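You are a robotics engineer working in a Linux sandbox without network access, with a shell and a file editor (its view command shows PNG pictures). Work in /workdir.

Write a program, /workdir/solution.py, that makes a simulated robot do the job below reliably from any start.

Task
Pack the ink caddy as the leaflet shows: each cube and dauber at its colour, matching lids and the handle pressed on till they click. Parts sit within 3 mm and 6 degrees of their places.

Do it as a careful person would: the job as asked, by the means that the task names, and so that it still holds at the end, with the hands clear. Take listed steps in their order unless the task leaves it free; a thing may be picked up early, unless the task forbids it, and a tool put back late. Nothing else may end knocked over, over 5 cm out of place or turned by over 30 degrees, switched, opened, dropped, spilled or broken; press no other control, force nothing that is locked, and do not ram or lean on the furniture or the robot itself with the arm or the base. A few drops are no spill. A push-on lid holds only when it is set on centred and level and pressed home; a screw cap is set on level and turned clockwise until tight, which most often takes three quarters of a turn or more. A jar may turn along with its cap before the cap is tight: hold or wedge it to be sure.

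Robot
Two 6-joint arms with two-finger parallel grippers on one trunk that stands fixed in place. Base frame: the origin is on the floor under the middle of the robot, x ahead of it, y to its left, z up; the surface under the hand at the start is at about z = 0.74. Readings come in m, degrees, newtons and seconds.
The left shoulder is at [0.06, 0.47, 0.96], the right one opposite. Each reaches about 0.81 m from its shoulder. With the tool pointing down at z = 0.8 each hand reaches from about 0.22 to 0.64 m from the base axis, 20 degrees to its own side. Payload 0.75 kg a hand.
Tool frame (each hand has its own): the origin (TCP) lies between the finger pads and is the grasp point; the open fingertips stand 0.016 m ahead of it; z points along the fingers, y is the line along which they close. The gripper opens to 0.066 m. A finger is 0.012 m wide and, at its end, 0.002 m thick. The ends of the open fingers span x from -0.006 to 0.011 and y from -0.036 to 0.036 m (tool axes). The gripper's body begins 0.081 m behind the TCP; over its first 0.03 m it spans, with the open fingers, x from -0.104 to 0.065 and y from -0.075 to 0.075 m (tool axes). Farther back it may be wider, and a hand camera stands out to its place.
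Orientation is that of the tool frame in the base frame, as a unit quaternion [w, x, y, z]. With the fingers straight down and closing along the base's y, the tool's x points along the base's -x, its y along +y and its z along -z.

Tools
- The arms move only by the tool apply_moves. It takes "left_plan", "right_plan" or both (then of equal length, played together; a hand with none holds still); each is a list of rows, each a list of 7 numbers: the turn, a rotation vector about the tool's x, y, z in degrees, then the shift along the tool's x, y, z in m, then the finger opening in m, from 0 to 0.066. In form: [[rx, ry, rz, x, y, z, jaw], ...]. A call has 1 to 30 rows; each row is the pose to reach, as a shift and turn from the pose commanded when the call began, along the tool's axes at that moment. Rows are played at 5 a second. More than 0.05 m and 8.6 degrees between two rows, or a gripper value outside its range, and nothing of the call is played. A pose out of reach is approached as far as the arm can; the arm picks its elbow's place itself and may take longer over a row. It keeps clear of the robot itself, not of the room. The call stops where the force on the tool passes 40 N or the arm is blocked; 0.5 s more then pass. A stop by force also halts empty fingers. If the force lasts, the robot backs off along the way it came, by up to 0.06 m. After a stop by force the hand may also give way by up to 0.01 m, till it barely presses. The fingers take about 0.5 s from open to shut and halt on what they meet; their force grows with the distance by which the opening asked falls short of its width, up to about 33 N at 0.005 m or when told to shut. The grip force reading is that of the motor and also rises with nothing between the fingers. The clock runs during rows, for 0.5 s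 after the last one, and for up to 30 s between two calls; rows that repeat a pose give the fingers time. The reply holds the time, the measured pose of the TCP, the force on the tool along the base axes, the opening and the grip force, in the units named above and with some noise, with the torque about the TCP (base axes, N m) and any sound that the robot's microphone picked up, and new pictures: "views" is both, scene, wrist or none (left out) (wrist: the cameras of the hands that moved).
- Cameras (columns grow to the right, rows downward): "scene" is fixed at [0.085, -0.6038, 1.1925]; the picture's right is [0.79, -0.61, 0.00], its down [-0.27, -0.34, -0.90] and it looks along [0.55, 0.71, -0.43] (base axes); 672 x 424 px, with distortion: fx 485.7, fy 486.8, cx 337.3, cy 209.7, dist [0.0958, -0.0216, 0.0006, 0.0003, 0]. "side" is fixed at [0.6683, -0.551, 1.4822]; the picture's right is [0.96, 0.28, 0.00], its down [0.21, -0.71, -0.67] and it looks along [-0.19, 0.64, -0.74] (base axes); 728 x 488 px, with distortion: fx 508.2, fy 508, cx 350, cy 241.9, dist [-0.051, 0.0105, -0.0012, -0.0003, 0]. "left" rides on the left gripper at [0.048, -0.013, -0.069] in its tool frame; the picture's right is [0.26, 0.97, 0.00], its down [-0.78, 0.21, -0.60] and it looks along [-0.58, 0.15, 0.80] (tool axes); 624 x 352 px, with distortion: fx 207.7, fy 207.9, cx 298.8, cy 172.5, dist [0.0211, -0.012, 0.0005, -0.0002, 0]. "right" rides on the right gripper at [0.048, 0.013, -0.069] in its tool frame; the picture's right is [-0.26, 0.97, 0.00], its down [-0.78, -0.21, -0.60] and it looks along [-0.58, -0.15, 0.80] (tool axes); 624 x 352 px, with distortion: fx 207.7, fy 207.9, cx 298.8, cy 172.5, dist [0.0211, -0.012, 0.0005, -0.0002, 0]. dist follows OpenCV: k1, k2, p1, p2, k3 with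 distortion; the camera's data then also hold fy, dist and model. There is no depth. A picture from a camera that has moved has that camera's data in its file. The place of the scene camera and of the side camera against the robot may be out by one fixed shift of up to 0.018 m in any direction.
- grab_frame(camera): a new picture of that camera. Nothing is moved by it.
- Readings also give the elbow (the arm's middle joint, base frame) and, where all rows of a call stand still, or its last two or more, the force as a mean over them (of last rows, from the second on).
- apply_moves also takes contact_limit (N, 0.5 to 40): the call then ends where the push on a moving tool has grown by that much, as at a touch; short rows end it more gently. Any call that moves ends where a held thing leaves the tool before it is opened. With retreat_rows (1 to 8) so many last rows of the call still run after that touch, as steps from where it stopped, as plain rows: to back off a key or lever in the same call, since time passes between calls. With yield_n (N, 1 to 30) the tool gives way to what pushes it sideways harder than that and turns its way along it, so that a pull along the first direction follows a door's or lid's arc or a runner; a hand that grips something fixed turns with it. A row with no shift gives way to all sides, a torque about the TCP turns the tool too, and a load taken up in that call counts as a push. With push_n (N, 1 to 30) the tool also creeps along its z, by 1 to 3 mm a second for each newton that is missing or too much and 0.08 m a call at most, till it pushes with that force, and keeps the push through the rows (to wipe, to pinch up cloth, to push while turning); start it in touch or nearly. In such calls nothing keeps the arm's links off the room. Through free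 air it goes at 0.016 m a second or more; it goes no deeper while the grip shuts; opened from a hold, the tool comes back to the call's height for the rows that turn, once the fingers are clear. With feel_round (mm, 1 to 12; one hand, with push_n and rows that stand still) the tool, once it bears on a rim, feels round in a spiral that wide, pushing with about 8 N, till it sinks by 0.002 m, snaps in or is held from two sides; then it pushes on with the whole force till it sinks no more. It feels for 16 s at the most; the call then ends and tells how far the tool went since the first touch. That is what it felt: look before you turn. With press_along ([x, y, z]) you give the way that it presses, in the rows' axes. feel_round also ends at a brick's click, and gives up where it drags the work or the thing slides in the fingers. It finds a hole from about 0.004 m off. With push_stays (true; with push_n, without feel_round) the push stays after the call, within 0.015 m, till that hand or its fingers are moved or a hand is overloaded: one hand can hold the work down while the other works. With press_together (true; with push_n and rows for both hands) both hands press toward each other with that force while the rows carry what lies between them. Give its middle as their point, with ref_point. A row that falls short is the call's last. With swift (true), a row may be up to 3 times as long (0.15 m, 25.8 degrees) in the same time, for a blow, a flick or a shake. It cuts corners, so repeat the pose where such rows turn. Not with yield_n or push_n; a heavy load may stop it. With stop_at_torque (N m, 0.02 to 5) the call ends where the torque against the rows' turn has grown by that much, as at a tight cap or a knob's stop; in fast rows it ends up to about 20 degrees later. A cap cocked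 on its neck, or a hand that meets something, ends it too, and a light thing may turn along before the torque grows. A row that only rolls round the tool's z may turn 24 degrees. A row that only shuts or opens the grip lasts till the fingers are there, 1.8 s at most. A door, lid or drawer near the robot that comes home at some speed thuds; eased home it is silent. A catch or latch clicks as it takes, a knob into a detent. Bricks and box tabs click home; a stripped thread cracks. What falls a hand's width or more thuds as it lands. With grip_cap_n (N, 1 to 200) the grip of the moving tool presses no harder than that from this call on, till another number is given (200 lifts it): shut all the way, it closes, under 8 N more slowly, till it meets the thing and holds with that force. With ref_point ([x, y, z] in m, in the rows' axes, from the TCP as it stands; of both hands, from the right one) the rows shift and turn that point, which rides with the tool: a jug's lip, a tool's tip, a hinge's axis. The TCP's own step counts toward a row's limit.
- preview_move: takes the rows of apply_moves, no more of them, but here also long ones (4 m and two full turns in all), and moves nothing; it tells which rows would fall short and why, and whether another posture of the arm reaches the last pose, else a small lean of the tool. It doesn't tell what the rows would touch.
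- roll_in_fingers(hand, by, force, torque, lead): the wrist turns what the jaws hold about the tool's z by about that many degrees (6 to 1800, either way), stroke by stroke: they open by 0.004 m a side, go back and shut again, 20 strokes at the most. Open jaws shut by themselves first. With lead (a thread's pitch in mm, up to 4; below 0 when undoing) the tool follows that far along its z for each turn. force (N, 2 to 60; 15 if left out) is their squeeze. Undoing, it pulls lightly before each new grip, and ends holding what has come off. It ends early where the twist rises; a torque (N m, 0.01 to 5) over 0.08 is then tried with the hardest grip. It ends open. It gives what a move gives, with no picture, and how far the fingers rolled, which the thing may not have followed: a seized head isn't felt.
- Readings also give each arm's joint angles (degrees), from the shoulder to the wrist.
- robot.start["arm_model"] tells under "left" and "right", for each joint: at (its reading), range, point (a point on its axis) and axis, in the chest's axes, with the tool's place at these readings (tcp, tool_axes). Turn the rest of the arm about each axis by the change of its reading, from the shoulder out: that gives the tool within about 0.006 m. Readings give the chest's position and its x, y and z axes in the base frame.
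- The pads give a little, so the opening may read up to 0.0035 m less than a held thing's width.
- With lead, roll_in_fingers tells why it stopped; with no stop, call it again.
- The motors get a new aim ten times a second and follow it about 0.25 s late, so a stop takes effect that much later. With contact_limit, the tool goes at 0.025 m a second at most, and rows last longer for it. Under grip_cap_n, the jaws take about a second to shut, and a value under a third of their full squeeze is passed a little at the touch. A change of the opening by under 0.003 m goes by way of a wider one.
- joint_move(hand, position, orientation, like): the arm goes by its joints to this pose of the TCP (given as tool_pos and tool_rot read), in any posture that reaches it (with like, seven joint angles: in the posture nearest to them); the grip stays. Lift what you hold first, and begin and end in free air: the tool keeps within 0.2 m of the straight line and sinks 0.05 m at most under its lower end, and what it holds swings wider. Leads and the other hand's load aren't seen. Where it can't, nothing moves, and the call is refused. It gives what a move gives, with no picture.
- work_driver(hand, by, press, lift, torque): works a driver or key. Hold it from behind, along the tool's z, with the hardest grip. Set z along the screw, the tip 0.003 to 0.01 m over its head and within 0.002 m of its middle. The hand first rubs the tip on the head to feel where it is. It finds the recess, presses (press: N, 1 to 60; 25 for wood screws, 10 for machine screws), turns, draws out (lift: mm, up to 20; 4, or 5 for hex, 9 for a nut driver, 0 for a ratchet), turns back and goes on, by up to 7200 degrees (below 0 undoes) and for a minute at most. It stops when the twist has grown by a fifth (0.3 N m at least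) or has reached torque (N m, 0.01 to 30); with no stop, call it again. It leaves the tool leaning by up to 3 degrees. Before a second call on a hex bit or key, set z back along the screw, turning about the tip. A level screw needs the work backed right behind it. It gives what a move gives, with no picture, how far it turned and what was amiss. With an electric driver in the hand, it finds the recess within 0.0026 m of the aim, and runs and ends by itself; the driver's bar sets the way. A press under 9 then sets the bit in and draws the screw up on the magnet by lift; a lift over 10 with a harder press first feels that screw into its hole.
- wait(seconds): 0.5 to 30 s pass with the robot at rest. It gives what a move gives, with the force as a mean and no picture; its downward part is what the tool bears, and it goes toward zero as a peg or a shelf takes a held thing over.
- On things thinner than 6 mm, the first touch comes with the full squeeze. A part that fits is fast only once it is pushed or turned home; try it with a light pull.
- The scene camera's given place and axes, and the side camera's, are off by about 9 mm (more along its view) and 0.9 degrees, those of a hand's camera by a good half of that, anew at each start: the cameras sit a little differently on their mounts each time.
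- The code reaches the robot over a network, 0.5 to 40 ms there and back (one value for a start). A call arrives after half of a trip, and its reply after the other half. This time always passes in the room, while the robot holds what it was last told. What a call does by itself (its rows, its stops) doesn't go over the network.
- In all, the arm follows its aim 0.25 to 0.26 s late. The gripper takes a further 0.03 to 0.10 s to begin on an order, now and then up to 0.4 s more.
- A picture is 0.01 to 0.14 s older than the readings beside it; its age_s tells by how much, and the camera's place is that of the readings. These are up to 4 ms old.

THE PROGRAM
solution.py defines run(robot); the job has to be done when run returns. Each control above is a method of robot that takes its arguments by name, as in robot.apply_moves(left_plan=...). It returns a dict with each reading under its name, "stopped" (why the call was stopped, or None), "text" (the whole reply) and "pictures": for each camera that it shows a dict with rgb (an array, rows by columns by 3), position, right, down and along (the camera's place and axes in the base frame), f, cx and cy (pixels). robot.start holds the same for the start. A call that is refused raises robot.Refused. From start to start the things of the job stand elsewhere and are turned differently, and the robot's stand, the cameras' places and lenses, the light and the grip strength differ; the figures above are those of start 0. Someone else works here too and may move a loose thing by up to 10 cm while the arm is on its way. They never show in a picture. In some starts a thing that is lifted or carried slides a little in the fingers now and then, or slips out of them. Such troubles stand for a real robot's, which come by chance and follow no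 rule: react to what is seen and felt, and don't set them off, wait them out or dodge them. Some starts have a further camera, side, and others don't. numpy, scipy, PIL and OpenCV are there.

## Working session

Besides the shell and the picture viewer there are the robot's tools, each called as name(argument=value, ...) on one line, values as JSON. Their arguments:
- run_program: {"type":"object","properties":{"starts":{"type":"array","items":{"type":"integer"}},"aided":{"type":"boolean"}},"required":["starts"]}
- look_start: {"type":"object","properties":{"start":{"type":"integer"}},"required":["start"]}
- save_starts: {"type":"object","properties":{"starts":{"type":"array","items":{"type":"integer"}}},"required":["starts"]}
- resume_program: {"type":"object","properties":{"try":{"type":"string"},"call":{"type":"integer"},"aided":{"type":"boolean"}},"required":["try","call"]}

Start 0 reads:
t: 0.0
left_tool_pos: [0.3431, 0.2388, 1.0252]
left_tool_rot: [-0.004, 0.001, 1.0, 0.003]
left_contact_force: [0.2, -0.6, 1.1]
left_torque: [-0.04, 0.01, 0.0]
left_width: 0.0661
left_finger_force: 0.2
left_joint angles: [39.2, 2.0, 0.0, 94.3, 0.1, 84.4, 39.1]
left_elbow: [0.1151, 0.4268, 1.2563]
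right_tool_pos: [0.352, -0.0362, 0.9889]
right_tool_rot: [-0.004, -0.001, 1.0, -0.006]
right_contact_force: [0.1, -0.7, -0.3]
right_torque: [0.07, -0.04, 0.02]
right_width: 0.066
right_finger_force: 0.0
right_joint angles: [56.0, 36.6, 0.0, 49.0, 0.1, 95.3, 55.9]
right_elbow: [0.1892, -0.28, 1.1669]
chest position: [-0.0001, -0.0001, 0.96]
chest axes: [[1.0, 0.0, 0.0], [0.0, 1.0, 0.0], [0.0, 0.0, 1.0]]
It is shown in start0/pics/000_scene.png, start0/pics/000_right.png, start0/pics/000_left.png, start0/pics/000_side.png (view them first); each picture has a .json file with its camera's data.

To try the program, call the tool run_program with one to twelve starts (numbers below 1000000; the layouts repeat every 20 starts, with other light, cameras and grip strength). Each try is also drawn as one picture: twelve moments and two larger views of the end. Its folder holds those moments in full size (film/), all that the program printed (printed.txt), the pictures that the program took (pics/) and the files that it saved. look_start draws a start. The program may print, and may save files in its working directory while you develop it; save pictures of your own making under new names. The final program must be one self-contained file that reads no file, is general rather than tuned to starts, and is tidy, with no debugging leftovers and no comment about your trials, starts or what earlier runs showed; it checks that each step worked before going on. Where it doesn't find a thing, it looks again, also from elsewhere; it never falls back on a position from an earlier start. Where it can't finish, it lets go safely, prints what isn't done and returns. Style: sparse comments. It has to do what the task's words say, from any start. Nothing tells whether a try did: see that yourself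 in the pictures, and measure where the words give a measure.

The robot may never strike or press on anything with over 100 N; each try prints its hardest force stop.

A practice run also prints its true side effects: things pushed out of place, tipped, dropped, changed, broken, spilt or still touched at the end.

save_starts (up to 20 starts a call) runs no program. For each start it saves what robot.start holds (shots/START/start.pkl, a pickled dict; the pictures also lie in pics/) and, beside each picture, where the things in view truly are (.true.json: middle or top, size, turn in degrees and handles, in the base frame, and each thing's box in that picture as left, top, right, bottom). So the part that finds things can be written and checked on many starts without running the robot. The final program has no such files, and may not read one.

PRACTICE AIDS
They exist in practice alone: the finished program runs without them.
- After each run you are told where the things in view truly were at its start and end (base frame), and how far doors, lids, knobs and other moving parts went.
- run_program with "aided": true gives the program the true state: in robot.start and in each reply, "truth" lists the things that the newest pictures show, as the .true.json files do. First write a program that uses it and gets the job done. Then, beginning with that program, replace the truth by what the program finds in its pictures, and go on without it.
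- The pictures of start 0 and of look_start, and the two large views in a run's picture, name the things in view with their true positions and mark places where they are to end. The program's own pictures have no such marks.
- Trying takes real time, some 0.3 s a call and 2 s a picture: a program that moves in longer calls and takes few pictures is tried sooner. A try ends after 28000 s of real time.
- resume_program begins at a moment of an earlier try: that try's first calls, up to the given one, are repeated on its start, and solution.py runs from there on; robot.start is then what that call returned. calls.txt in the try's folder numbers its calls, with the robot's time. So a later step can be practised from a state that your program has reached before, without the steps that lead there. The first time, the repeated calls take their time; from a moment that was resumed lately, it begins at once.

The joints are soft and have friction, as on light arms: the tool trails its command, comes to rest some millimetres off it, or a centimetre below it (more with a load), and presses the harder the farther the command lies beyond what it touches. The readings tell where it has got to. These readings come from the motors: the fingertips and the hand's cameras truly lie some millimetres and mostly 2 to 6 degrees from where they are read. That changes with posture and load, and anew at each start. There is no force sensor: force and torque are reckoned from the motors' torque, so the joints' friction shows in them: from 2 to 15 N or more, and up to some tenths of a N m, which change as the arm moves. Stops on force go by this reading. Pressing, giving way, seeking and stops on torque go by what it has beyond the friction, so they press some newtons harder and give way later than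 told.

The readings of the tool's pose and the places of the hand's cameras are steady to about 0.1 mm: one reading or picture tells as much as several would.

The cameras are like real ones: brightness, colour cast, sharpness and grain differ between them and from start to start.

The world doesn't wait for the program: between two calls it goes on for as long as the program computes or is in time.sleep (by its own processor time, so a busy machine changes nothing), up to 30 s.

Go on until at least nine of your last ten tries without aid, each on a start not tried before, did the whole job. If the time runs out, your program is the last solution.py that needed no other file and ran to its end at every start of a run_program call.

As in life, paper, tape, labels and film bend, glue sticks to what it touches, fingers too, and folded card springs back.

```bash
cd /workdir; ls -laR . | head -50; cat start0/pics/*.json; nproc; free -g; python3 -c "import cv2, scipy, numpy, sys; print(cv2.__version__, scipy.__version__, numpy.__version__, sys.version)"
```

```text
.:
total 16
drwxr-xr-x  4 agent agent 4096 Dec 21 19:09 .
drwxr-xr-x 22 root  root  4096 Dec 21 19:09 ..
drwxr-xr-x  2 agent agent 4096 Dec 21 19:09 pics
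drwxr-xr-x  3 agent agent 4096 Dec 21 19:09 start0

./pics:
total 8
drwxr-xr-x 2 agent agent 4096 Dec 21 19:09 .
drwxr-xr-x 4 agent agent 4096 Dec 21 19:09 ..

./start0:
total 12
drwxr-xr-x 3 agent agent 4096 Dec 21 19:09 .
drwxr-xr-x 4 agent agent 4096 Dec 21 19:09 ..
drwxr-xr-x 2 agent agent 4096 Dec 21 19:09 pics

./start0/pics:
total 1392
drwxr-xr-x 2 agent agent   4096 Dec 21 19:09 .
drwxr-xr-x 3 agent agent   4096 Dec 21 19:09 ..
-rw-r--r-- 1 agent agent    276 Jan  1  1970 000_left.json
-rw-r--r-- 1 agent agent 282293 Jan  1  1970 000_left.png
-rw-r--r-- 1 agent agent    279 Jan  1  1970 000_right.json
-rw-r--r-- 1 agent agent 284315 Jan  1  1970 000_right.png
-rw-r--r-- 1 agent agent    276 Jan  1  1970 000_scene.json
-rw-r--r-- 1 agent agent 391215 Jan  1  1970 000_scene.png
-rw-r--r-- 1 agent agent    274 Jan  1  1970 000_side.json
-rw-r--r-- 1 agent agent 435852 Jan  1  1970 000_side.png
{"position": [0.2951, 0.2263, 1.0963], "right": [-0.2555, 0.9667, 0.0106], "down": [0.7821, 0.2003, 0.5901], "along": [0.5683, 0.1592, -0.8073], "f": 207.7, "cx": 298.8, "cy": 172.5, "fy": 207.9, "dist": [0.0211, -0.012, 0.0005, -0.0002, 0], "model": "radial", "age_s": 0.023}{"position": [0.3045, -0.0232, 1.0583], "right": [0.2534, 0.9673, -0.0125], "down": [0.7819, -0.1972, 0.5913], "along": [0.5696, -0.1597, -0.8063], "f": 207.7, "cx": 298.8, "cy": 172.5, "fy": 207.9, "dist": [0.0211, -0.012, 0.0005, -0.0002, 0], "model": "radial", "age_s": 0.033}{"position": [0.085, -0.6038, 1.1925], "right": [0.7908, -0.6121, 0.0], "down": [-0.2657, -0.3433, -0.9009], "along": [0.5514, 0.7124, -0.4341], "f": 485.7, "cx": 337.3, "cy": 209.7, "fy": 486.8, "dist": [0.0958, -0.0216, 0.0006, 0.0003, 0], "model": "radial", "age_s": 0.098}{"position": [0.6683, -0.551, 1.4822], "right": [0.9597, 0.2812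, 0.0], "down": [0.2083, -0.7111, -0.6715], "along": [-0.1888, 0.6445, -0.741], "f": 508.2, "cx": 350.0, "cy": 241.9, "fy": 508.0, "dist": [-0.051, 0.0105, -0.0012, -0.0003, 0], "model": "radial", "age_s": 0.05}2
               total        used        free      shared  buff/cache   available
Mem:               3           0           3           0           0           3
Swap:              0           0           0
4.12.0 1.16.1 2.3.5 3.13.15 (main, Aug  5 2026, 12:25:43) [GCC 15.3.0]
```

View /workdir/start0/pics/000_scene.png

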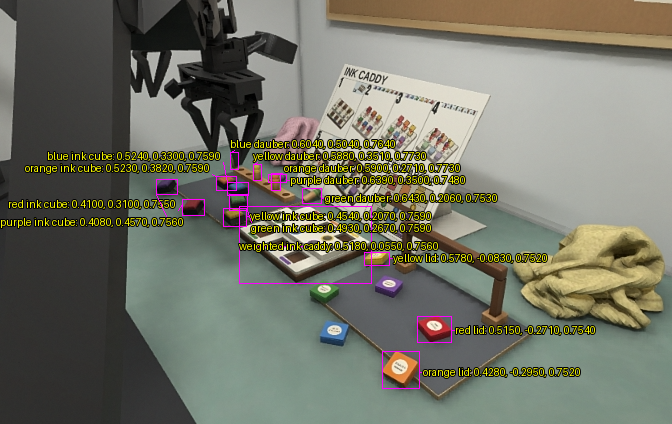

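View /workdir/start0/pics/000_right.png

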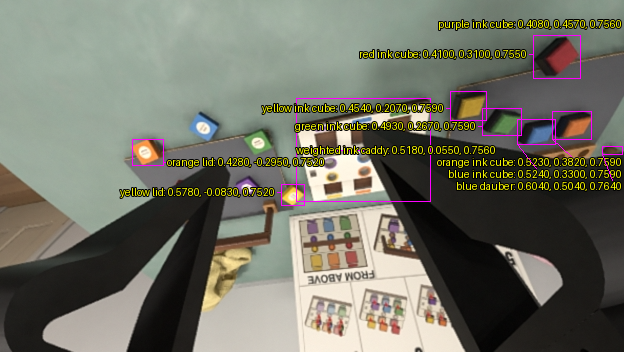

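View /workdir/start0/pics/000_left.png

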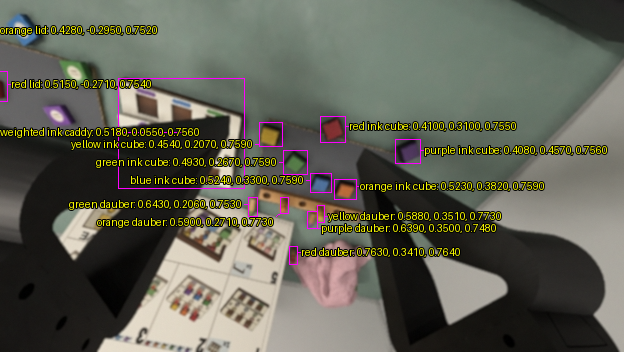

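View /workdir/start0/pics/000_side.png

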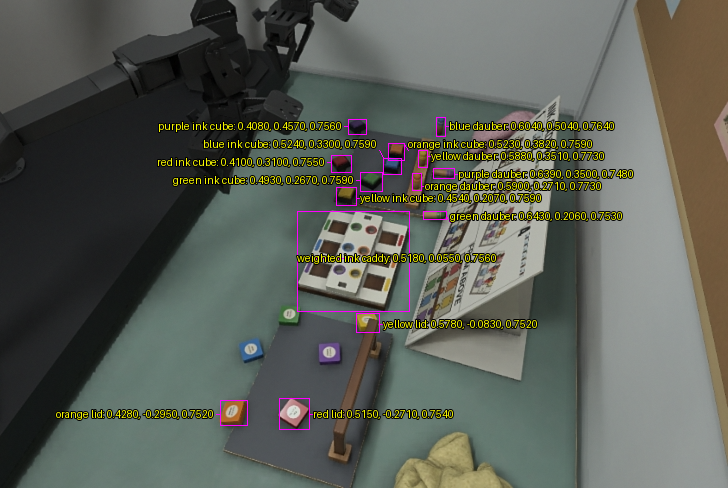

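save_starts(starts=[0,1,2,3,4,5,6,7,8,9,10,11,12,13,14,15,16,17,18,19])

```text
shots/0: start.pkl, pics/000_scene.true.json, pics/000_right.true.json, pics/000_left.true.json, pics/000_side.true.json
shots/1: start.pkl, pics/000_scene.true.json, pics/000_right.true.json, pics/000_left.true.json, pics/000_side.true.json
shots/2: start.pkl, pics/000_scene.true.json, pics/000_right.true.json, pics/000_left.true.json, pics/000_side.true.json
shots/3: start.pkl, pics/000_scene.true.json, pics/000_right.true.json, pics/000_left.true.json, pics/000_side.true.json
shots/4: start.pkl, pics/000_scene.true.json, pics/000_right.true.json, pics/000_left.true.json, pics/000_side.true.json
shots/5: start.pkl, pics/000_scene.true.json, pics/000_right.true.json, pics/000_left.true.json, pics/000_side.true.json
shots/6: start.pkl, pics/000_scene.true.json, pics/000_right.true.json, pics/000_left.true.json, pics/000_side.true.json
shots/7: start.pkl, pics/000_scene.true.json, pics/000_right.true.json, pics/000_left.true.json, pics/000_side.true.json
shots/8: start.pkl, pics/000_scene.true.json, pics/000_right.true.json, pics/000_left.true.json, pics/000_side.true.json
shots/9: start.pkl, pics/000_scene.true.json, pics/000_right.true.json, pics/000_left.true.json, pics/000_side.true.json
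shots/10: start.pkl, pics/000_scene.true.json, pics/000_right.true.json, pics/000_left.true.json, pics/000_side.true.json
shots/11: start.pkl, pics/000_scene.true.json, pics/000_right.true.json, pics/000_left.true.json, pics/000_side.true.json
shots/12: start.pkl, pics/000_scene.true.json, pics/000_right.true.json, pics/000_left.true.json, pics/000_side.true.json
shots/13: start.pkl, pics/000_scene.true.json, pics/000_right.true.json, pics/000_left.true.json, pics/000_side.true.json
shots/14: start.pkl, pics/000_scene.true.json, pics/000_right.true.json, pics/000_left.true.json, pics/000_side.true.json
shots/15: start.pkl, pics/000_scene.true.json, pics/000_right.true.json, pics/000_left.true.json, pics/000_side.true.json
shots/16: start.pkl, pics/000_scene.true.json, pics/000_right.true.json, pics/000_left.true.json, pics/000_side.true.json
shots/17: start.pkl, pics/000_scene.true.json, pics/000_right.true.json, pics/000_left.true.json, pics/000_side.true.json
shots/18: start.pkl, pics/000_scene.true.json, pics/000_right.true.json, pics/000_left.true.json, pics/000_side.true.json
shots/19: start.pkl, pics/000_scene.true.json, pics/000_right.true.json, pics/000_left.true.json, pics/000_side.true.json
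```

```bash
cd /workdir; ls -R shots/0; for c in scene side left right; do echo $c; cat shots/0/pics/000_$c.true.json; echo; done; python3 -c "
import pickle
d=pickle.load(open('shots/0/start.pkl','rb'))
for k,v in d.items():
    if k=='pictures':
        for c,p in v.items(): print(c,{a:(b if a!='rgb' else b.shape) for a,b in p.items()})
    else: print(k,repr(v))
"
```

```text
shots/0:
pics
start.pkl

shots/0/pics:
000_left.json
000_left.png
000_left.true.json
000_right.json
000_right.png
000_right.true.json
000_scene.json
000_scene.png
000_scene.true.json
000_side.json
000_side.png
000_side.true.json
scene
{"time_s": 0.0, "things": [{"name": "weighted ink caddy", "centre": [0.518, 0.055, 0.756], "size": [0.2, 0.164, 0.032], "yaw": -90.0, "tilt": 0, "foot_top_z": [0.74, 0.772], "box": [239, 206, 371, 283]}, {"name": "red ink cube", "centre": [0.41, 0.31, 0.755], "size": [0.033, 0.033, 0.02], "yaw": 129.0, "tilt": 15, "foot_top_z": [0.74, 0.771], "box": [182, 199, 204, 215]}, {"name": "red dauber", "centre": [0.763, 0.341, 0.764], "size": [0.016, 0.016, 0.048], "yaw": -71.0, "tilt": 0, "foot_top_z": [0.74, 0.788]}, {"name": "orange ink cube", "centre": [0.523, 0.382, 0.759], "size": [0.033, 0.033, 0.02], "yaw": -88.0, "tilt": 0, "foot_top_z": [0.749, 0.769], "box": [216, 176, 236, 190]}, {"name": "orange dauber", "centre": [0.59, 0.271, 0.773], "size": [0.016, 0.016, 0.048], "yaw": -88.0, "tilt": 0, "foot_top_z": [0.749, 0.797], "box": [271, 173, 280, 190]}, {"name": "yellow ink cube", "centre": [0.454, 0.207, 0.759], "size": [0.033, 0.033, 0.02], "yaw": -1.0, "tilt": 0, "foot_top_z": [0.749, 0.769], "box": [223, 208, 246, 226]}, {"name": "yellow dauber", "centre": [0.588, 0.351, 0.773], "size": [0.016, 0.016, 0.048], "yaw": -88.0, "tilt": 0, "foot_top_z": [0.749, 0.797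], "box": [253, 164, 261, 180]}, {"name": "green ink cube", "centre": [0.493, 0.267, 0.759], "size": [0.033, 0.033, 0.02], "yaw": -20.0, "tilt": 0, "foot_top_z": [0.749, 0.769], "box": [229, 194, 247, 210]}, {"name": "green dauber", "centre": [0.643, 0.206, 0.753], "size": [0.016, 0.016, 0.048], "yaw": 134.0, "tilt": 76, "foot_top_z": [0.738, 0.768], "box": [302, 188, 321, 203]}, {"name": "blue ink cube", "centre": [0.524, 0.33, 0.759], "size": [0.033, 0.033, 0.02], "yaw": -88.0, "tilt": 0, "foot_top_z": [0.749, 0.769], "box": [227, 182, 248, 195]}, {"name": "blue dauber", "centre": [0.604, 0.504, 0.764], "size": [0.016, 0.016, 0.048], "yaw": 123.0, "tilt": 0, "foot_top_z": [0.74, 0.788], "box": [230, 152, 238, 169]}, {"name": "purple ink cube", "centre": [0.408, 0.457, 0.756], "size": [0.033, 0.033, 0.02], "yaw": 43.0, "tilt": 16, "foot_top_z": [0.74, 0.771], "box": [156, 179, 177, 194]}, {"name": "purple dauber", "centre": [0.639, 0.35, 0.748], "size": [0.016, 0.016, 0.048], "yaw": -84.0, "tilt": 90, "foot_top_z": [0.737, 0.759], "box": [268, 174, 286, 182]}, {"name": "red lid", "centre": [0.515, -0.271, 0.754], "size": [0.033, 0.033, 0.011], "yaw": 75.0, "tilt": 0, "foot_top_z": [0.749, 0.76], "box": [417, 316, 451, 342]}, {"name": "orange lid", "centre": [0.428, -0.295, 0.752], "size": [0.033, 0.033, 0.011], "yaw": -80.0, "tilt": 21, "foot_top_z": [0.74, 0.764], "box": [382, 351, 419, 388]}, {"name": "yellow lid", "centre": [0.578, -0.083, 0.752], "size": [0.033, 0.033, 0.011], "yaw": -153.0, "tilt": 18, "foot_top_z": [0.74, 0.765], "box": [364, 252, 389, 265]}]}
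side
{"time_s": 0.0, "things": [{"name": "weighted ink caddy", "centre": [0.518, 0.055, 0.756], "size": [0.2, 0.164, 0.032], "yaw": -90.0, "tilt": 0, "foot_top_z": [0.74, 0.772], "box": [297, 211, 409, 311]}, {"name": "red ink cube", "centre": [0.41, 0.31, 0.755], "size": [0.033, 0.033, 0.02], "yaw": 129.0, "tilt": 15, "foot_top_z": [0.74, 0.771], "box": [331, 155, 351, 172]}, {"name": "red dauber", "centre": [0.763, 0.341, 0.764], "size": [0.016, 0.016, 0.048], "yaw": -71.0, "tilt": 0, "foot_top_z": [0.74, 0.788]}, {"name": "orange ink cube", "centre": [0.523, 0.382, 0.759], "size": [0.033, 0.033, 0.02], "yaw": -88.0, "tilt": 0, "foot_top_z": [0.749, 0.769], "box": [388, 143, 404, 160]}, {"name": "orange dauber", "centre": [0.59, 0.271, 0.773], "size": [0.016, 0.016, 0.048], "yaw": -88.0, "tilt": 0, "foot_top_z": [0.749, 0.797], "box": [412, 173, 421, 190]}, {"name": "yellow ink cube", "centre": [0.454, 0.207, 0.759], "size": [0.033, 0.033, 0.02], "yaw": -1.0, "tilt": 0, "foot_top_z": [0.749, 0.769], "box": [336, 187, 356, 205]}, {"name": "yellow dauber", "centre": [0.588, 0.351, 0.773], "size": [0.016, 0.016, 0.048], "yaw": -88.0, "tilt": 0, "foot_top_z": [0.749, 0.797], "box": [418, 150, 427, 167]}, {"name": "green ink cube", "centre": [0.493, 0.267, 0.759], "size": [0.033, 0.033, 0.02], "yaw": -20.0, "tilt": 0, "foot_top_z": [0.749, 0.769], "box": [360, 172, 382, 191]}, {"name": "green dauber", "centre": [0.643, 0.206, 0.753], "size": [0.016, 0.016, 0.048], "yaw": 134.0, "tilt": 76, "foot_top_z": [0.738, 0.768], "box": [423, 211, 446, 219]}, {"name": "blue ink cube", "centre": [0.524, 0.33, 0.759], "size": [0.033, 0.033, 0.02], "yaw": -88.0, "tilt": 0, "foot_top_z": [0.749, 0.769], "box": [383, 158, 401, 174]}, {"name": "blue dauber", "centre": [0.604, 0.504, 0.764],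 "size": [0.016, 0.016, 0.048], "yaw": 123.0, "tilt": 0, "foot_top_z": [0.74, 0.788], "box": [436, 117, 445, 136]}, {"name": "purple ink cube", "centre": [0.408, 0.457, 0.756], "size": [0.033, 0.033, 0.02], "yaw": 43.0, "tilt": 16, "foot_top_z": [0.74, 0.771], "box": [348, 119, 366, 134]}, {"name": "purple dauber", "centre": [0.639, 0.35, 0.748], "size": [0.016, 0.016, 0.048], "yaw": -84.0, "tilt": 90, "foot_top_z": [0.737, 0.759], "box": [433, 168, 454, 178]}, {"name": "red lid", "centre": [0.515, -0.271, 0.754], "size": [0.033, 0.033, 0.011], "yaw": 75.0, "tilt": 0, "foot_top_z": [0.749, 0.76], "box": [279, 398, 309, 429]}, {"name": "orange lid", "centre": [0.428, -0.295, 0.752], "size": [0.033, 0.033, 0.011], "yaw": -80.0, "tilt": 21, "foot_top_z": [0.74, 0.764], "box": [220, 400, 247, 425]}, {"name": "yellow lid", "centre": [0.578, -0.083, 0.752], "size": [0.033, 0.033, 0.011], "yaw": -153.0, "tilt": 18, "foot_top_z": [0.74, 0.765], "box": [356, 313, 379, 332]}]}
left
{"time_s": 0.0, "things": [{"name": "weighted ink caddy", "centre": [0.518, 0.055, 0.756], "size": [0.2, 0.164, 0.032], "yaw": -90.0, "tilt": 0, "foot_top_z": [0.74, 0.772], "box": [118, 78, 244, 188]}, {"name": "red ink cube", "centre": [0.41, 0.31, 0.755], "size": [0.033, 0.033, 0.02], "yaw": 129.0, "tilt": 15, "foot_top_z": [0.74, 0.771], "box": [320, 116, 345, 142]}, {"name": "red dauber", "centre": [0.763, 0.341, 0.764], "size": [0.016, 0.016, 0.048], "yaw": -71.0, "tilt": 0, "foot_top_z": [0.74, 0.788], "box": [289, 246, 297, 264]}, {"name": "orange ink cube", "centre": [0.523, 0.382, 0.759], "size": [0.033, 0.033, 0.02], "yaw": -88.0, "tilt": 0, "foot_top_z": [0.749, 0.769], "box": [334, 179, 356, 199]}, {"name": "orange dauber", "centre": [0.59, 0.271, 0.773], "size": [0.016, 0.016, 0.048], "yaw":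 -88.0, "tilt": 0, "foot_top_z": [0.749, 0.797], "box": [280, 197, 288, 213]}, {"name": "yellow ink cube", "centre": [0.454, 0.207, 0.759], "size": [0.033, 0.033, 0.02], "yaw": -1.0, "tilt": 0, "foot_top_z": [0.749, 0.769], "box": [259, 122, 282, 146]}, {"name": "yellow dauber", "centre": [0.588, 0.351, 0.773], "size": [0.016, 0.016, 0.048], "yaw": -88.0, "tilt": 0, "foot_top_z": [0.749, 0.797], "box": [317, 205, 324, 222]}, {"name": "green ink cube", "centre": [0.493, 0.267, 0.759], "size": [0.033, 0.033, 0.02], "yaw": -20.0, "tilt": 0, "foot_top_z": [0.749, 0.769], "box": [283, 150, 307, 174]}, {"name": "green dauber", "centre": [0.643, 0.206, 0.753], "size": [0.016, 0.016, 0.048], "yaw": 134.0, "tilt": 76, "foot_top_z": [0.738, 0.768], "box": [248, 197, 257, 216]}, {"name": "blue ink cube", "centre": [0.524, 0.33, 0.759], "size": [0.033, 0.033, 0.02], "yaw": -88.0, "tilt": 0, "foot_top_z": [0.749, 0.769], "box": [310, 173, 331, 192]}, {"name": "blue dauber", "centre": [0.604, 0.504, 0.764], "size": [0.016, 0.016, 0.048], "yaw": 123.0, "tilt": 0, "foot_top_z": [0.74, 0.788]}, {"name": "purple ink cube", "centre": [0.408, 0.457, 0.756], "size": [0.033, 0.033, 0.02], "yaw": 43.0, "tilt": 16, "foot_top_z": [0.74, 0.771], "box": [395, 139, 420, 163]}, {"name": "purple dauber", "centre": [0.639, 0.35, 0.748], "size": [0.016, 0.016, 0.048], "yaw": -84.0, "tilt": 90, "foot_top_z": [0.737, 0.759], "box": [307, 211, 317, 228]}, {"name": "red lid", "centre": [0.515, -0.271, 0.754], "size": [0.033, 0.033, 0.011], "yaw": 75.0, "tilt": 0, "foot_top_z": [0.749, 0.76], "box": [-24, 71, 7, 101]}, {"name": "orange lid", "centre": [0.428, -0.295, 0.752], "size": [0.033, 0.033, 0.011], "yaw": -80.0, "tilt": 21, "foot_top_z": [0.74, 0.764], "box": [-48, 12, -20, 47]}, {"name": "yellow lid",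 "centre": [0.578, -0.083, 0.752], "size": [0.033, 0.033, 0.011], "yaw": -153.0, "tilt": 18, "foot_top_z": [0.74, 0.765]}]}
right
{"time_s": 0.0, "things": [{"name": "weighted ink caddy", "centre": [0.518, 0.055, 0.756], "size": [0.2, 0.164, 0.032], "yaw": -90.0, "tilt": 0, "foot_top_z": [0.74, 0.772], "box": [296, 98, 430, 201]}, {"name": "red ink cube", "centre": [0.41, 0.31, 0.755], "size": [0.033, 0.033, 0.02], "yaw": 129.0, "tilt": 15, "foot_top_z": [0.74, 0.771], "box": [533, 35, 580, 78]}, {"name": "red dauber", "centre": [0.763, 0.341, 0.764], "size": [0.016, 0.016, 0.048], "yaw": -71.0, "tilt": 0, "foot_top_z": [0.74, 0.788]}, {"name": "orange ink cube", "centre": [0.523, 0.382, 0.759], "size": [0.033, 0.033, 0.02], "yaw": -88.0, "tilt": 0, "foot_top_z": [0.749, 0.769], "box": [552, 111, 591, 139]}, {"name": "orange dauber", "centre": [0.59, 0.271, 0.773], "size": [0.016, 0.016, 0.048], "yaw": -88.0, "tilt": 0, "foot_top_z": [0.749, 0.797]}, {"name": "yellow ink cube", "centre": [0.454, 0.207, 0.759], "size": [0.033, 0.033, 0.02], "yaw": -1.0, "tilt": 0, "foot_top_z": [0.749, 0.769], "box": [450, 91, 486, 120]}, {"name": "yellow dauber", "centre": [0.588, 0.351, 0.773], "size": [0.016, 0.016, 0.048], "yaw": -88.0, "tilt": 0, "foot_top_z": [0.749, 0.797]}, {"name": "green ink cube", "centre": [0.493, 0.267, 0.759], "size": [0.033, 0.033, 0.02], "yaw": -20.0, "tilt": 0, "foot_top_z": [0.749, 0.769], "box": [482, 108, 521, 135]}, {"name": "green dauber", "centre": [0.643, 0.206, 0.753], "size": [0.016, 0.016, 0.048], "yaw": 134.0, "tilt": 76, "foot_top_z": [0.738, 0.768]}, {"name": "blue ink cube", "centre": [0.524, 0.33, 0.759], "size": [0.033, 0.033, 0.02], "yaw": -88.0, "tilt": 0, "foot_top_z": [0.749, 0.769], "box": [517, 119, 555, 144]}, {"name": "blue dauber",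 "centre": [0.604, 0.504, 0.764], "size": [0.016, 0.016, 0.048], "yaw": 123.0, "tilt": 0, "foot_top_z": [0.74, 0.788], "box": [602, 146, 622, 154]}, {"name": "purple ink cube", "centre": [0.408, 0.457, 0.756], "size": [0.033, 0.033, 0.02], "yaw": 43.0, "tilt": 16, "foot_top_z": [0.74, 0.771], "box": [630, 18, 656, 64]}, {"name": "purple dauber", "centre": [0.639, 0.35, 0.748], "size": [0.016, 0.016, 0.048], "yaw": -84.0, "tilt": 90, "foot_top_z": [0.737, 0.759]}, {"name": "red lid", "centre": [0.515, -0.271, 0.754], "size": [0.033, 0.033, 0.011], "yaw": 75.0, "tilt": 0, "foot_top_z": [0.749, 0.76]}, {"name": "orange lid", "centre": [0.428, -0.295, 0.752], "size": [0.033, 0.033, 0.011], "yaw": -80.0, "tilt": 21, "foot_top_z": [0.74, 0.764], "box": [132, 139, 163, 165]}, {"name": "yellow lid", "centre": [0.578, -0.083, 0.752], "size": [0.033, 0.033, 0.011], "yaw": -153.0, "tilt": 18, "foot_top_z": [0.74, 0.765], "box": [281, 184, 304, 205]}]}
stopped None
text 't: 0.0\nleft_tool_pos: [0.3431, 0.2388, 1.0252]\nleft_tool_rot: [-0.004, 0.001, 1.0, 0.003]\nleft_contact_force: [0.2, -0.6, 1.1]\nleft_torque: [-0.04, 0.01, 0.0]\nleft_width: 0.0661\nleft_finger_force: 0.2\nleft_joint angles: [39.2, 2.0, 0.0, 94.3, 0.1, 84.4, 39.1]\nleft_elbow: [0.1151, 0.4268, 1.2563]\nright_tool_pos: [0.352, -0.0362, 0.9889]\nright_tool_rot: [-0.004, -0.001, 1.0, -0.006]\nright_contact_force: [0.1, -0.7, -0.3]\nright_torque: [0.07, -0.04, 0.02]\nright_width: 0.066\nright_finger_force: 0.0\nright_joint angles: [56.0, 36.6, 0.0, 49.0, 0.1, 95.3, 55.9]\nright_elbow: [0.1892, -0.28, 1.1669]\nchest position: [-0.0001, -0.0001, 0.96]\nchest axes: [[1.0, 0.0, 0.0], [0.0, 1.0, 0.0], [0.0, 0.0, 1.0]]'
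t 0.0
left_tool_pos [0.3431, 0.2388, 1.0252]
left_tool_rot [-0.004, 0.001, 1.0, 0.003]
left_contact_force [0.2, -0.6, 1.1]
left_torque [-0.04, 0.01, 0.0]
left_width 0.0661
left_finger_force 0.2
left_joint angles [39.2, 2.0, 0.0, 94.3, 0.1, 84.4, 39.1]
left_elbow [0.1151, 0.4268, 1.2563]
right_tool_pos [0.352, -0.0362, 0.9889]
right_tool_rot [-0.004, -0.001, 1.0, -0.006]
right_contact_force [0.1, -0.7, -0.3]
right_torque [0.07, -0.04, 0.02]
right_width 0.066
right_finger_force 0.0
right_joint angles [56.0, 36.6, 0.0, 49.0, 0.1, 95.3, 55.9]
right_elbow [0.1892, -0.28, 1.1669]
chest position [-0.0001, -0.0001, 0.96]
chest axes [[1.0, 0.0, 0.0], [0.0, 1.0, 0.0], [0.0, 0.0, 1.0]]
scene {'position': array([ 0.085 , -0.6038,  1.1925]), 'right': array([ 0.7908, -0.6121,  0.    ]), 'down': array([-0.2657, -0.3433, -0.9009]), 'along': array([ 0.5514,  0.7124, -0.4341]), 'f': 485.7, 'cx': 337.3, 'cy': 209.7, 'fy': 486.8, 'dist': array([ 0.0958, -0.0216,  0.0006,  0.0003,  0.    ]), 'model': 'radial', 'age_s': 0.098, 'rgb': (424, 672, 3)}
right {'position': array([ 0.3045, -0.0232,  1.0583]), 'right': array([ 0.2534,  0.9673, -0.0125]), 'down': array([ 0.7819, -0.1972,  0.5913]), 'along': array([ 0.5696, -0.1597, -0.8063]), 'f': 207.7, 'cx': 298.8, 'cy': 172.5, 'fy': 207.9, 'dist': array([ 0.0211, -0.012 ,  0.0005, -0.0002,  0.    ]), 'model': 'radial', 'age_s': 0.033, 'rgb': (352, 624, 3)}
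left {'position': array([0.2951, 0.2263, 1.0963]), 'right': array([-0.2555,  0.9667,  0.0106]), 'down': array([0.7821, 0.2003, 0.5901]), 'along': array([ 0.5683,  0.1592, -0.8073]), 'f': 207.7, 'cx': 298.8, 'cy': 172.5, 'fy': 207.9, 'dist': array([ 0.0211, -0.012 ,  0.0005, -0.0002,  0.    ]), 'model': 'radial', 'age_s': 0.023, 'rgb': (352, 624, 3)}
side {'position': array([ 0.6683, -0.551 ,  1.4822]), 'right': array([0.9597, 0.2812, 0.    ]), 'down': array([ 0.2083, -0.7111, -0.6715]), 'along': array([-0.1888,  0.6445, -0.741 ]), 'f': 508.2, 'cx': 350.0, 'cy': 241.9, 'fy': 508.0, 'dist': array([-0.051 ,  0.0105, -0.0012, -0.0003,  0.    ]), 'model': 'radial', 'age_s': 0.05, 'rgb': (488, 728, 3)}
arm_model {'left': {'at': [39.19, 1.98, 0.0, 94.28, 0.07, 84.45, 39.09], 'range': [[-175.0, 175.0], [-104.0, 70.0], [0.0, 0.0], [2.0, 178.0], [-175.0, 175.0], [-105.0, 126.0], [-175.0, 175.0]], 'point': [[0.06, 0.47, -0.048], [0.06, 0.47, 0.0], [0.06, 0.47, 0.0], [0.1142, 0.4258, 0.2978], [0.2683, 0.3002, 0.2759], [0.3453, 0.2374, 0.265], [0.3442, 0.2381, 0.1603]], 'axis': [[0.0, 0.0, -1.0], [0.6319, 0.775, 0.0], [0.0, 0.0, 0.0], [0.6319, 0.775, 0.0], [-0.7704, 0.6282, 0.1091], [0.6318, 0.7751, -0.0012], [0.0104, -0.0069, 0.9999]], 'slides': [False, False, False, False, False, False, False], 'tcp': [0.3433, 0.2388, 0.0653], 'tool_axes': [[-1.0, 0.0009, 0.0096], [0.001, 1.0, 0.0069], [-0.0096, 0.0069, -0.9999]]}, 'right': {'at': [56.04, 36.6, 0.0, 48.97, 0.07, 95.28, 55.91], 'range': [[-175.0, 175.0], [-104.0, 70.0], [0.0, 0.0], [2.0, 178.0], [-175.0, 175.0], [-105.0, 126.0], [-175.0, 175.0]], 'point': [[0.06, -0.47, -0.0481], [0.06, -0.47, 0.0], [0.06, -0.47, 0.0], [0.1866, -0.282, 0.2053], [0.298, -0.1166, 0.2208], [0.3537, -0.0339, 0.2285], [0.3527, -0.0351, 0.1238]], 'axis':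 [[0.0, 0.0, 1.0], [-0.8294, 0.5586, 0.0], [0.0, 0.0, 0.0], [-0.8294, 0.5586, 0.0], [0.5569, 0.827, 0.0773], [-0.8295, 0.5585, 0.0012], [-0.0092, -0.0115, -0.9999]], 'slides': [False, False, False, False, False, False, False], 'tcp': [0.3519, -0.0362, 0.0288], 'tool_axes': [[-1.0, -0.0016, 0.0085], [-0.0017, 0.9999, -0.0115], [-0.0085, -0.0115, -0.9999]]}}
```

```bash
cd /workdir; cat > show_truth.py <<'E'
import json,glob,sys,pickle
for s in range(20):
    T={}
    for f in glob.glob(f'shots/{s}/pics/*.true.json'):
        for t in json.load(open(f))['things']: T[t['name']]=t
    d=pickle.load(open(f'shots/{s}/start.pkl','rb'))
    print('==',s,list(d['pictures']),d['left_tool_pos'],d['right_tool_pos'],d['chest position'], d['pictures']['scene']['position'])
    for n in sorted(T,key=lambda n:n.split()[-1]+n):
        t=T[n]; print('  ',n.ljust(20),t['centre'],t['size'],t['yaw'],t['tilt'],t['foot_top_z'],{k:v for k,v in t.items() if k not in('name','centre','size','yaw','tilt','foot_top_z','box')} or '')
E
python3 show_truth.py | head -150
```

```text
== 0 ['scene', 'right', 'left', 'side'] [0.3431, 0.2388, 1.0252] [0.352, -0.0362, 0.9889] [-0.0001, -0.0001, 0.96] [ 0.085  -0.6038  1.1925]
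   weighted ink caddy   [0.518, 0.055, 0.756] [0.2, 0.164, 0.032] -90.0 0 [0.74, 0.772] 
   blue ink cube        [0.524, 0.33, 0.759] [0.033, 0.033, 0.02] -88.0 0 [0.749, 0.769] 
   green ink cube       [0.493, 0.267, 0.759] [0.033, 0.033, 0.02] -20.0 0 [0.749, 0.769] 
   orange ink cube      [0.523, 0.382, 0.759] [0.033, 0.033, 0.02] -88.0 0 [0.749, 0.769] 
   purple ink cube      [0.408, 0.457, 0.756] [0.033, 0.033, 0.02] 43.0 16 [0.74, 0.771] 
   red ink cube         [0.41, 0.31, 0.755] [0.033, 0.033, 0.02] 129.0 15 [0.74, 0.771] 
   yellow ink cube      [0.454, 0.207, 0.759] [0.033, 0.033, 0.02] -1.0 0 [0.749, 0.769] 
   blue dauber          [0.604, 0.504, 0.764] [0.016, 0.016, 0.048] 123.0 0 [0.74, 0.788] 
   green dauber         [0.643, 0.206, 0.753] [0.016, 0.016, 0.048] 134.0 76 [0.738, 0.768] 
   orange dauber        [0.59, 0.271, 0.773] [0.016, 0.016, 0.048] -88.0 0 [0.749, 0.797] 
   purple dauber        [0.639, 0.35, 0.748] [0.016, 0.016, 0.048] -84.0 90 [0.737, 0.759] 
   red dauber           [0.763, 0.341, 0.764] [0.016, 0.016, 0.048] -71.0 0 [0.74, 0.788] 
   yellow dauber        [0.588, 0.351, 0.773] [0.016, 0.016, 0.048] -88.0 0 [0.749, 0.797] 
   orange lid           [0.428, -0.295, 0.752] [0.033, 0.033, 0.011] -80.0 21 [0.74, 0.764] 
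   red lid              [0.515, -0.271, 0.754] [0.033, 0.033, 0.011] 75.0 0 [0.749, 0.76] 
   yellow lid           [0.578, -0.083, 0.752] [0.033, 0.033, 0.011] -153.0 18 [0.74, 0.765] 
== 1 ['scene', 'right', 'left', 'side'] [0.3562, 0.291, 0.9986] [0.3504, -0.0443, 0.9571] [0.0, 0.0002, 0.96] [ 0.2689 -0.6984  1.2594]
   weighted ink caddy   [0.544, 0.035, 0.756] [0.2, 0.164, 0.032] 175.0 0 [0.74, 0.772] 
   blue ink cube        [0.529, 0.3, 0.759] [0.033, 0.033, 0.02] -103.0 0 [0.749, 0.769] 
   green ink cube       [0.532, 0.24, 0.759] [0.033, 0.033, 0.02] -90.0 0 [0.749, 0.769] 
   orange ink cube      [0.532, 0.416, 0.759] [0.033, 0.033, 0.02] 114.0 0 [0.749, 0.769] 
   purple ink cube      [0.423, 0.42, 0.756] [0.033, 0.033, 0.02] 17.0 21 [0.739, 0.773] 
   red ink cube         [0.468, 0.312, 0.759] [0.033, 0.033, 0.02] -90.0 0 [0.749, 0.769] 
   yellow ink cube      [0.504, 0.176, 0.757] [0.033, 0.033, 0.02] -166.0 26 [0.739, 0.775] 
   blue dauber          [0.692, 0.37, 0.764] [0.016, 0.016, 0.048] 116.0 0 [0.74, 0.788] 
   green dauber         [0.651, 0.28, 0.764] [0.016, 0.016, 0.048] 127.0 0 [0.74, 0.788] 
   orange dauber        [0.596, 0.252, 0.773] [0.016, 0.016, 0.048] -90.0 0 [0.749, 0.797] 
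   purple dauber        [0.73, 0.311, 0.764] [0.016, 0.016, 0.048] -131.0 0 [0.74, 0.788] 
   red dauber           [0.607, 0.466, 0.748] [0.016, 0.016, 0.048] 1.0 90 [0.737, 0.759] 
   yellow dauber        [0.596, 0.332, 0.773] [0.016, 0.016, 0.048] -90.0 0 [0.749, 0.797] 
   orange lid           [0.28, -0.251, 0.745] [0.033, 0.033, 0.011] 109.0 0 [0.74, 0.751] 
   red lid              [0.557, -0.31, 0.754] [0.033, 0.033, 0.011] -94.0 0 [0.749, 0.76] 
   yellow lid           [0.571, -0.137, 0.754] [0.033, 0.033, 0.011] -23.0 0 [0.749, 0.76] 
== 2 ['scene', 'right', 'left', 'side'] [0.3512, 0.2267, 0.9888] [0.3519, -0.034, 0.9917] [0.0001, -0.0, 0.9599] [-0.0272 -0.9744  1.391 ]
   weighted ink caddy   [0.519, 0.04, 0.756] [0.2, 0.164, 0.032] -86.0 0 [0.74, 0.772] 
   blue ink cube        [0.526, 0.359, 0.759] [0.033, 0.033, 0.02] -74.0 0 [0.749, 0.769] 
   green ink cube       [0.534, 0.258, 0.759] [0.033, 0.033, 0.02] -90.0 0 [0.749, 0.769] 
   orange ink cube      [0.499, 0.436, 0.759] [0.033, 0.033, 0.02] 75.0 0 [0.749, 0.769] 
   purple ink cube      [0.416, 0.439, 0.754] [0.033, 0.033, 0.02] -81.0 18 [0.74, 0.769] 
   red ink cube         [0.442, 0.333, 0.759] [0.033, 0.033, 0.02] 67.0 0 [0.749, 0.769] 
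   yellow ink cube      [0.426, 0.256, 0.756] [0.033, 0.033, 0.02] -179.0 26 [0.739, 0.772] 
   blue dauber          [0.598, 0.43, 0.773] [0.016, 0.016, 0.048] -90.0 0 [0.749, 0.797] 
   green dauber         [0.62, 0.207, 0.773] [0.016, 0.016, 0.048] 100.0 0 [0.749, 0.797] 
   orange dauber        [0.584, 0.176, 0.748] [0.016, 0.016, 0.048] 180.0 90 [0.739, 0.757] 
   purple dauber        [0.598, 0.31, 0.773] [0.016, 0.016, 0.048] -90.0 0 [0.749, 0.797] 
   red dauber           [0.657, 0.409, 0.764] [0.016, 0.016, 0.048] 117.0 0 [0.74, 0.788] 
   yellow dauber        [0.572, 0.358, 0.773] [0.016, 0.016, 0.048] 10.0 0 [0.749, 0.797] 
   orange lid           [0.45, -0.355, 0.753] [0.033, 0.033, 0.011] 147.0 19 [0.74, 0.765] 
   red lid              [0.546, -0.305, 0.754] [0.033, 0.033, 0.011] -88.0 0 [0.749, 0.76] 
   yellow lid           [0.559, -0.127, 0.754] [0.033, 0.033, 0.011] 40.0 0 [0.749, 0.76] 
== 3 ['scene', 'right', 'left', 'side'] [0.3621, 0.2614, 1.0411] [0.2838, -0.0596, 1.0392] [-0.0, 0.0001, 0.9601] [ 0.0623 -0.7128  1.1971]
   weighted ink caddy   [0.498, 0.048, 0.756] [0.2, 0.164, 0.032] 171.0 0 [0.74, 0.772] 
   blue ink cube        [0.497, 0.347, 0.759] [0.033, 0.033, 0.02] -46.0 0 [0.749, 0.769] 
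   green ink cube       [0.517, 0.222, 0.759] [0.033, 0.033, 0.02] -104.0 0 [0.749, 0.769] 
   orange ink cube      [0.553, 0.411, 0.759] [0.033, 0.033, 0.02] -19.0 0 [0.749, 0.769] 
   purple ink cube      [0.411, 0.389, 0.75] [0.033, 0.033, 0.02] -159.0 0 [0.74, 0.76] 
   red ink cube         [0.412, 0.304, 0.75] [0.033, 0.033, 0.02] 0.0 0 [0.74, 0.76] 
   yellow ink cube      [0.41, 0.235, 0.75] [0.033, 0.033, 0.02] -36.0 0 [0.74, 0.76] 
   blue dauber          [0.653, 0.444, 0.748] [0.016, 0.016, 0.048] -93.0 90 [0.737, 0.759] 
   green dauber         [0.647, 0.254, 0.764] [0.016, 0.016, 0.048] -5.0 0 [0.74, 0.788] 
   orange dauber        [0.645, 0.211, 0.764] [0.016, 0.016, 0.048] -17.0 0 [0.74, 0.788] 
   purple dauber        [0.569, 0.324, 0.773] [0.016, 0.016, 0.048] 124.0 0 [0.749, 0.797] 
   red dauber           [0.598, 0.39, 0.773] [0.016, 0.016, 0.048] -90.0 0 [0.749, 0.797] 
   yellow dauber        [0.659, 0.292, 0.764] [0.016, 0.016, 0.048] 58.0 0 [0.74, 0.788] 
   orange lid           [0.49, -0.354, 0.753] [0.033, 0.033, 0.011] -35.0 21 [0.74, 0.767] 
   red lid              [0.534, -0.292, 0.754] [0.033, 0.033, 0.011] -90.0 0 [0.749, 0.76] 
   yellow lid           [0.549, -0.128, 0.754] [0.033, 0.033, 0.011] 139.0 0 [0.749, 0.76] 
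== 4 ['scene', 'right', 'left', 'side'] [0.3519, 0.2266, 1.0553] [0.284, -0.0575, 1.0821] [-0.0001, 0.0002, 0.9599] [ 0.2197 -0.7646  1.0738]
   weighted ink caddy   [0.539, 0.048, 0.756] [0.2, 0.164, 0.032] 164.0 0 [0.74, 0.772] 
   blue ink cube        [0.534, 0.33, 0.759] [0.033, 0.033, 0.02] -90.0 0 [0.749, 0.769] 
   green ink cube       [0.521, 0.276, 0.759] [0.033, 0.033, 0.02] -155.0 0 [0.749, 0.769] 
   orange ink cube      [0.515, 0.457, 0.759] [0.033, 0.033, 0.02] -66.0 0 [0.749, 0.769] 
   purple ink cube      [0.417, 0.411, 0.755] [0.033, 0.033, 0.02] 39.0 14 [0.74, 0.77] 
   red ink cube         [0.463, 0.306, 0.759] [0.033, 0.033, 0.02] -102.0 0 [0.749, 0.769] 
   yellow ink cube      [0.406, 0.201, 0.75] [0.033, 0.033, 0.02] 38.0 0 [0.74, 0.76] 
   blue dauber          [0.571, 0.486, 0.748] [0.016, 0.016, 0.048] -1.0 90 [0.737, 0.759] 
   green dauber         [0.646, 0.227, 0.764] [0.016, 0.016, 0.048] -46.0 0 [0.74, 0.788] 
   orange dauber        [0.598, 0.27, 0.773] [0.016, 0.016, 0.048] -90.0 0 [0.749, 0.797] 
   purple dauber        [0.651, 0.281, 0.764] [0.016, 0.016, 0.048] 164.0 0 [0.74, 0.788] 
   red dauber           [0.598, 0.39, 0.773] [0.016, 0.016, 0.048] -90.0 0 [0.749, 0.797] 
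   yellow dauber        [0.652, 0.378, 0.764] [0.016, 0.016, 0.048] -168.0 0 [0.74, 0.788] 
   orange lid           [0.405, -0.324, 0.745] [0.033, 0.033, 0.011] -96.0 0 [0.74, 0.751] 
   red lid              [0.548, -0.349, 0.754] [0.033, 0.033, 0.011] -94.0 0 [0.749, 0.76] 
   yellow lid           [0.572, -0.202, 0.754] [0.033, 0.033, 0.011] -154.0 0 [0.749, 0.76] 
== 5 ['scene', 'right', 'left', 'side'] [0.3803, 0.1732, 0.9836] [0.3273, -0.1345, 1.0306] [0.0001, 0.0001, 0.96] [ 0.061  -1.4436  1.3735]
   weighted ink caddy   [0.507, 0.002, 0.756] [0.2, 0.164, 0.032] -89.0 0 [0.74, 0.772] 
   blue ink cube        [0.534, 0.28, 0.759] [0.033, 0.033, 0.02] -90.0 0 [0.749, 0.769] 
   green ink cube       [0.509, 0.154, 0.759] [0.033, 0.033, 0.02] 70.0 0 [0.749, 0.769] 
   orange ink cube      [0.544, 0.341, 0.759] [0.033, 0.033, 0.02] -47.0 0 [0.749, 0.769] 
   purple ink cube      [0.419, 0.357, 0.755] [0.033, 0.033, 0.02] -167.0 21 [0.74, 0.77] 
   red ink cube         [0.473, 0.256, 0.759] [0.033, 0.033, 0.02] -20.0 0 [0.749, 0.769] 
   yellow ink cube      [0.362, 0.175, 0.75] [0.033, 0.033, 0.02] 138.0 0 [0.74, 0.76] 
   blue dauber          [0.564, 0.406, 0.773] [0.016, 0.016, 0.048] -28.0 0 [0.749, 0.797] 
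   green dauber         [0.575, 0.153, 0.773] [0.016, 0.016, 0.048] 57.0 0 [0.749, 0.797] 
   orange dauber        [0.621, 0.136, 0.764] [0.016, 0.016, 0.048] -150.0 0 [0.74, 0.788] 
   purple dauber        [0.65, 0.227, 0.748] [0.016, 0.016, 0.048] -91.0 90 [0.737, 0.759] 
   red dauber           [0.598, 0.34, 0.773] [0.016, 0.016, 0.048] -90.0 0 [0.749, 0.797] 
   yellow dauber        [0.598, 0.3, 0.773] [0.016, 0.016, 0.048] -90.0 0 [0.749, 0.797] 
   orange lid           [0.385, -0.327, 0.745] [0.033, 0.033, 0.011] 26.0 0 [0.74, 0.751] 
   red lid              [0.536, -0.338, 0.754] [0.033, 0.033, 0.011] -96.0 0 [0.749, 0.76] 
   yellow lid           [0.55, -0.148, 0.754] [0.033, 0.033, 0.011] 88.0 0 [0.749, 0.76] 
== 6 ['scene', 'right', 'left', 'side'] [0.3094, 0.1724, 1.0592] [0.3389, -0.1011, 1.0187] [-0.0, 0.0001, 0.9601] [ 0.1615 -1.1582  1.2243]
   weighted ink caddy   [0.51, -0.006, 0.756] [0.2, 0.164, 0.032] 16.0 0 [0.74, 0.772] 
   blue ink cube        [0.534, 0.28, 0.759] [0.033, 0.033, 0.02] -90.0 0 [0.749, 0.769] 
   green ink cube       [0.534, 0.208, 0.759] [0.033, 0.033, 0.02] -90.0 0 [0.749, 0.769] 
   orange ink cube      [0.561, 0.385, 0.759] [0.033, 0.033, 0.02] -106.0 0 [0.749, 0.769] 
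   purple ink cube      [0.451, 0.42, 0.756] [0.033, 0.033, 0.02] -48.0 19 [0.739, 0.773] 
   red ink cube         [0.47, 0.28, 0.759] [0.033, 0.033, 0.02] -90.0 0 [0.749, 0.769] 
   yellow ink cube      [0.436, 0.228, 0.759] [0.033, 0.033, 0.02] 141.0 0 [0.749, 0.769] 
   blue dauber          [0.659, 0.495, 0.764] [0.016, 0.016, 0.048] -32.0 0 [0.74, 0.788] 
   green dauber         [0.65, 0.163, 0.764] [0.016, 0.016, 0.048] -1.0 0 [0.74, 0.788] 
   orange dauber        [0.598, 0.22, 0.773] [0.016, 0.016, 0.048] -90.0 0 [0.749, 0.797] 
   purple dauber        [0.656, 0.306, 0.764] [0.016, 0.016, 0.048] 123.0 0 [0.74, 0.788] 
   red dauber           [0.654, 0.356, 0.764] [0.016, 0.016, 0.048] -16.0 0 [0.74, 0.788] 
   yellow dauber        [0.598, 0.3, 0.773] [0.016, 0.016, 0.048] -90.0 0 [0.749, 0.797] 
   orange lid           [0.47, -0.365, 0.754] [0.033, 0.033, 0.011] 87.0 0 [0.749, 0.76] 
   red lid              [0.552, -0.387, 0.754] [0.033, 0.033, 0.011] -140.0 0 [0.749, 0.76] 
   yellow lid           [0.551, -0.206, 0.754] [0.033, 0.033, 0.011] -92.0 0 [0.749, 0.76] 
== 7 ['scene', 'right', 'left', 'side'] [0.3384, 0.2467, 1.0808] [0.3419, -0.0915, 1.0115] [0.0001, 0.0002, 0.9601] [ 0.0047 -1.0784  1.2208]
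   weighted ink caddy   [0.531, 0.058, 0.756] [0.2, 0.164, 0.032] 85.0 0 [0.74, 0.772] 
   blue ink cube        [0.534, 0.33, 0.759] [0.033, 0.033, 0.02] -90.0 0 [0.749, 0.769] 
   green ink cube       [0.506, 0.211, 0.759] [0.033, 0.033, 0.02] 1.0 0 [0.749, 0.769] 
   orange ink cube      [0.533, 0.45, 0.759] [0.033, 0.033, 0.02] 82.0 0 [0.749, 0.769] 
   purple ink cube      [0.472, 0.432, 0.759] [0.033, 0.033, 0.02] -62.0 0 [0.749, 0.769] 
   red ink cube         [0.405, 0.346, 0.75] [0.033, 0.033, 0.02] 150.0 0 [0.74, 0.76] 
   yellow ink cube      [0.402, 0.253, 0.75] [0.033, 0.033, 0.02] 115.0 0 [0.74, 0.76] 
   blue dauber          [0.599, 0.483, 0.764] [0.016, 0.016, 0.048] -125.0 0 [0.74, 0.788] 
   green dauber         [0.655, 0.234, 0.748] [0.016, 0.016, 0.048] 96.0 90 [0.738, 0.759] 
   orange dauber        [0.563, 0.267, 0.773] [0.016, 0.016, 0.048] 122.0 0 [0.749, 0.797] 
   purple dauber        [0.598, 0.31, 0.773] [0.016, 0.016, 0.048] -90.0 0 [0.749, 0.797] 
   red dauber           [0.65, 0.374, 0.748] [0.016, 0.016, 0.048] -90.0 90 [0.737, 0.759] 
   yellow dauber        [0.647, 0.3, 0.764] [0.016, 0.016, 0.048] 159.0 0 [0.74, 0.788] 
   orange lid           [0.424, -0.314, 0.751] [0.033, 0.033, 0.011] 147.0 15 [0.74, 0.762] 
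   red lid              [0.491, -0.389, 0.745] [0.033, 0.033, 0.011] 145.0 0 [0.74, 0.751] 
   yellow lid           [0.543, -0.144, 0.754] [0.033, 0.033, 0.011] -92.0 0 [0.749, 0.76] 
== 8 ['scene', 'right', 'left', 'side'] [0.342, 0.2411, 1.0832] [0.2874, -0.0421, 1.0511] [-0.0001, 0.0001, 0.9599] [ 0.1094 -1.0491  1.3623]
   weighted ink caddy   [0.486, 0.037, 0.756] [0.2, 0.164, 0.032] 5.0 0 [0.74, 0.772] 
   blue ink cube        [0.536, 0.294, 0.759] [0.033, 0.033, 0.02] 62.0 0 [0.749, 0.769] 
   green ink cube       [0.484, 0.177, 0.756] [0.033, 0.033, 0.02] -144.0 18 [0.739, 0.772] 
   orange ink cube      [0.523, 0.391, 0.759] [0.033, 0.033, 0.02] -89.0 0 [0.749, 0.769] 
   purple ink cube      [0.439, 0.362, 0.759] [0.033, 0.033, 0.02] 113.0 0 [0.749, 0.769] 
   red ink cube         [0.417, 0.304, 0.756] [0.033, 0.033, 0.02] 76.0 21 [0.739, 0.773] 
   yellow ink cube      [0.415, 0.227, 0.755] [0.033, 0.033, 0.02] -4.0 22 [0.74, 0.771] 
   blue dauber          [0.703, 0.315, 0.764] [0.016, 0.016, 0.048] -3.0 0 [0.74, 0.788] 
   green dauber         [0.644, 0.21, 0.748] [0.016, 0.016, 0.048] -89.0 90 [0.737, 0.759] 
   orange dauber        [0.59, 0.261, 0.773] [0.016, 0.016, 0.048] -89.0 0 [0.749, 0.797] 
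   purple dauber        [0.59, 0.301, 0.773] [0.016, 0.016, 0.048] -89.0 0 [0.749, 0.797] 
   red dauber           [0.717, 0.387, 0.764] [0.016, 0.016, 0.048] 136.0 0 [0.74, 0.788] 
   yellow dauber        [0.654, 0.353, 0.764] [0.016, 0.016, 0.048] -54.0 0 [0.74, 0.788] Traceback (most recent call last):
  File "/workdir/show_truth.py", line 9, in <module>
    t=T[n]; print('  ',n.ljust(20),t['centre'],t['size'],t['yaw'],t['tilt'],t['foot_top_z'],{k:v for k,v in t.items() if k not in('name','centre','size','yaw','tilt','foot_top_z','box')} or '')
            ~~~~~^^^^^^^^^^^^^^^^^^^^^^^^^^^^^^^^^^^^^^^^^^^^^^^^^^^^^^^^^^^^^^^^^^^^^^^^^^^^^^^^^^^^^^^^^^^^^^^^^^^^^^^^^^^^^^^^^^^^^^^^^^^^^^^^^^^^^^^^^^^^^^^^^^^^^^^^^^^^^^^^^^^^^^^^^^^^^^^^
BrokenPipeError: [Errno 32] Broken pipe
```

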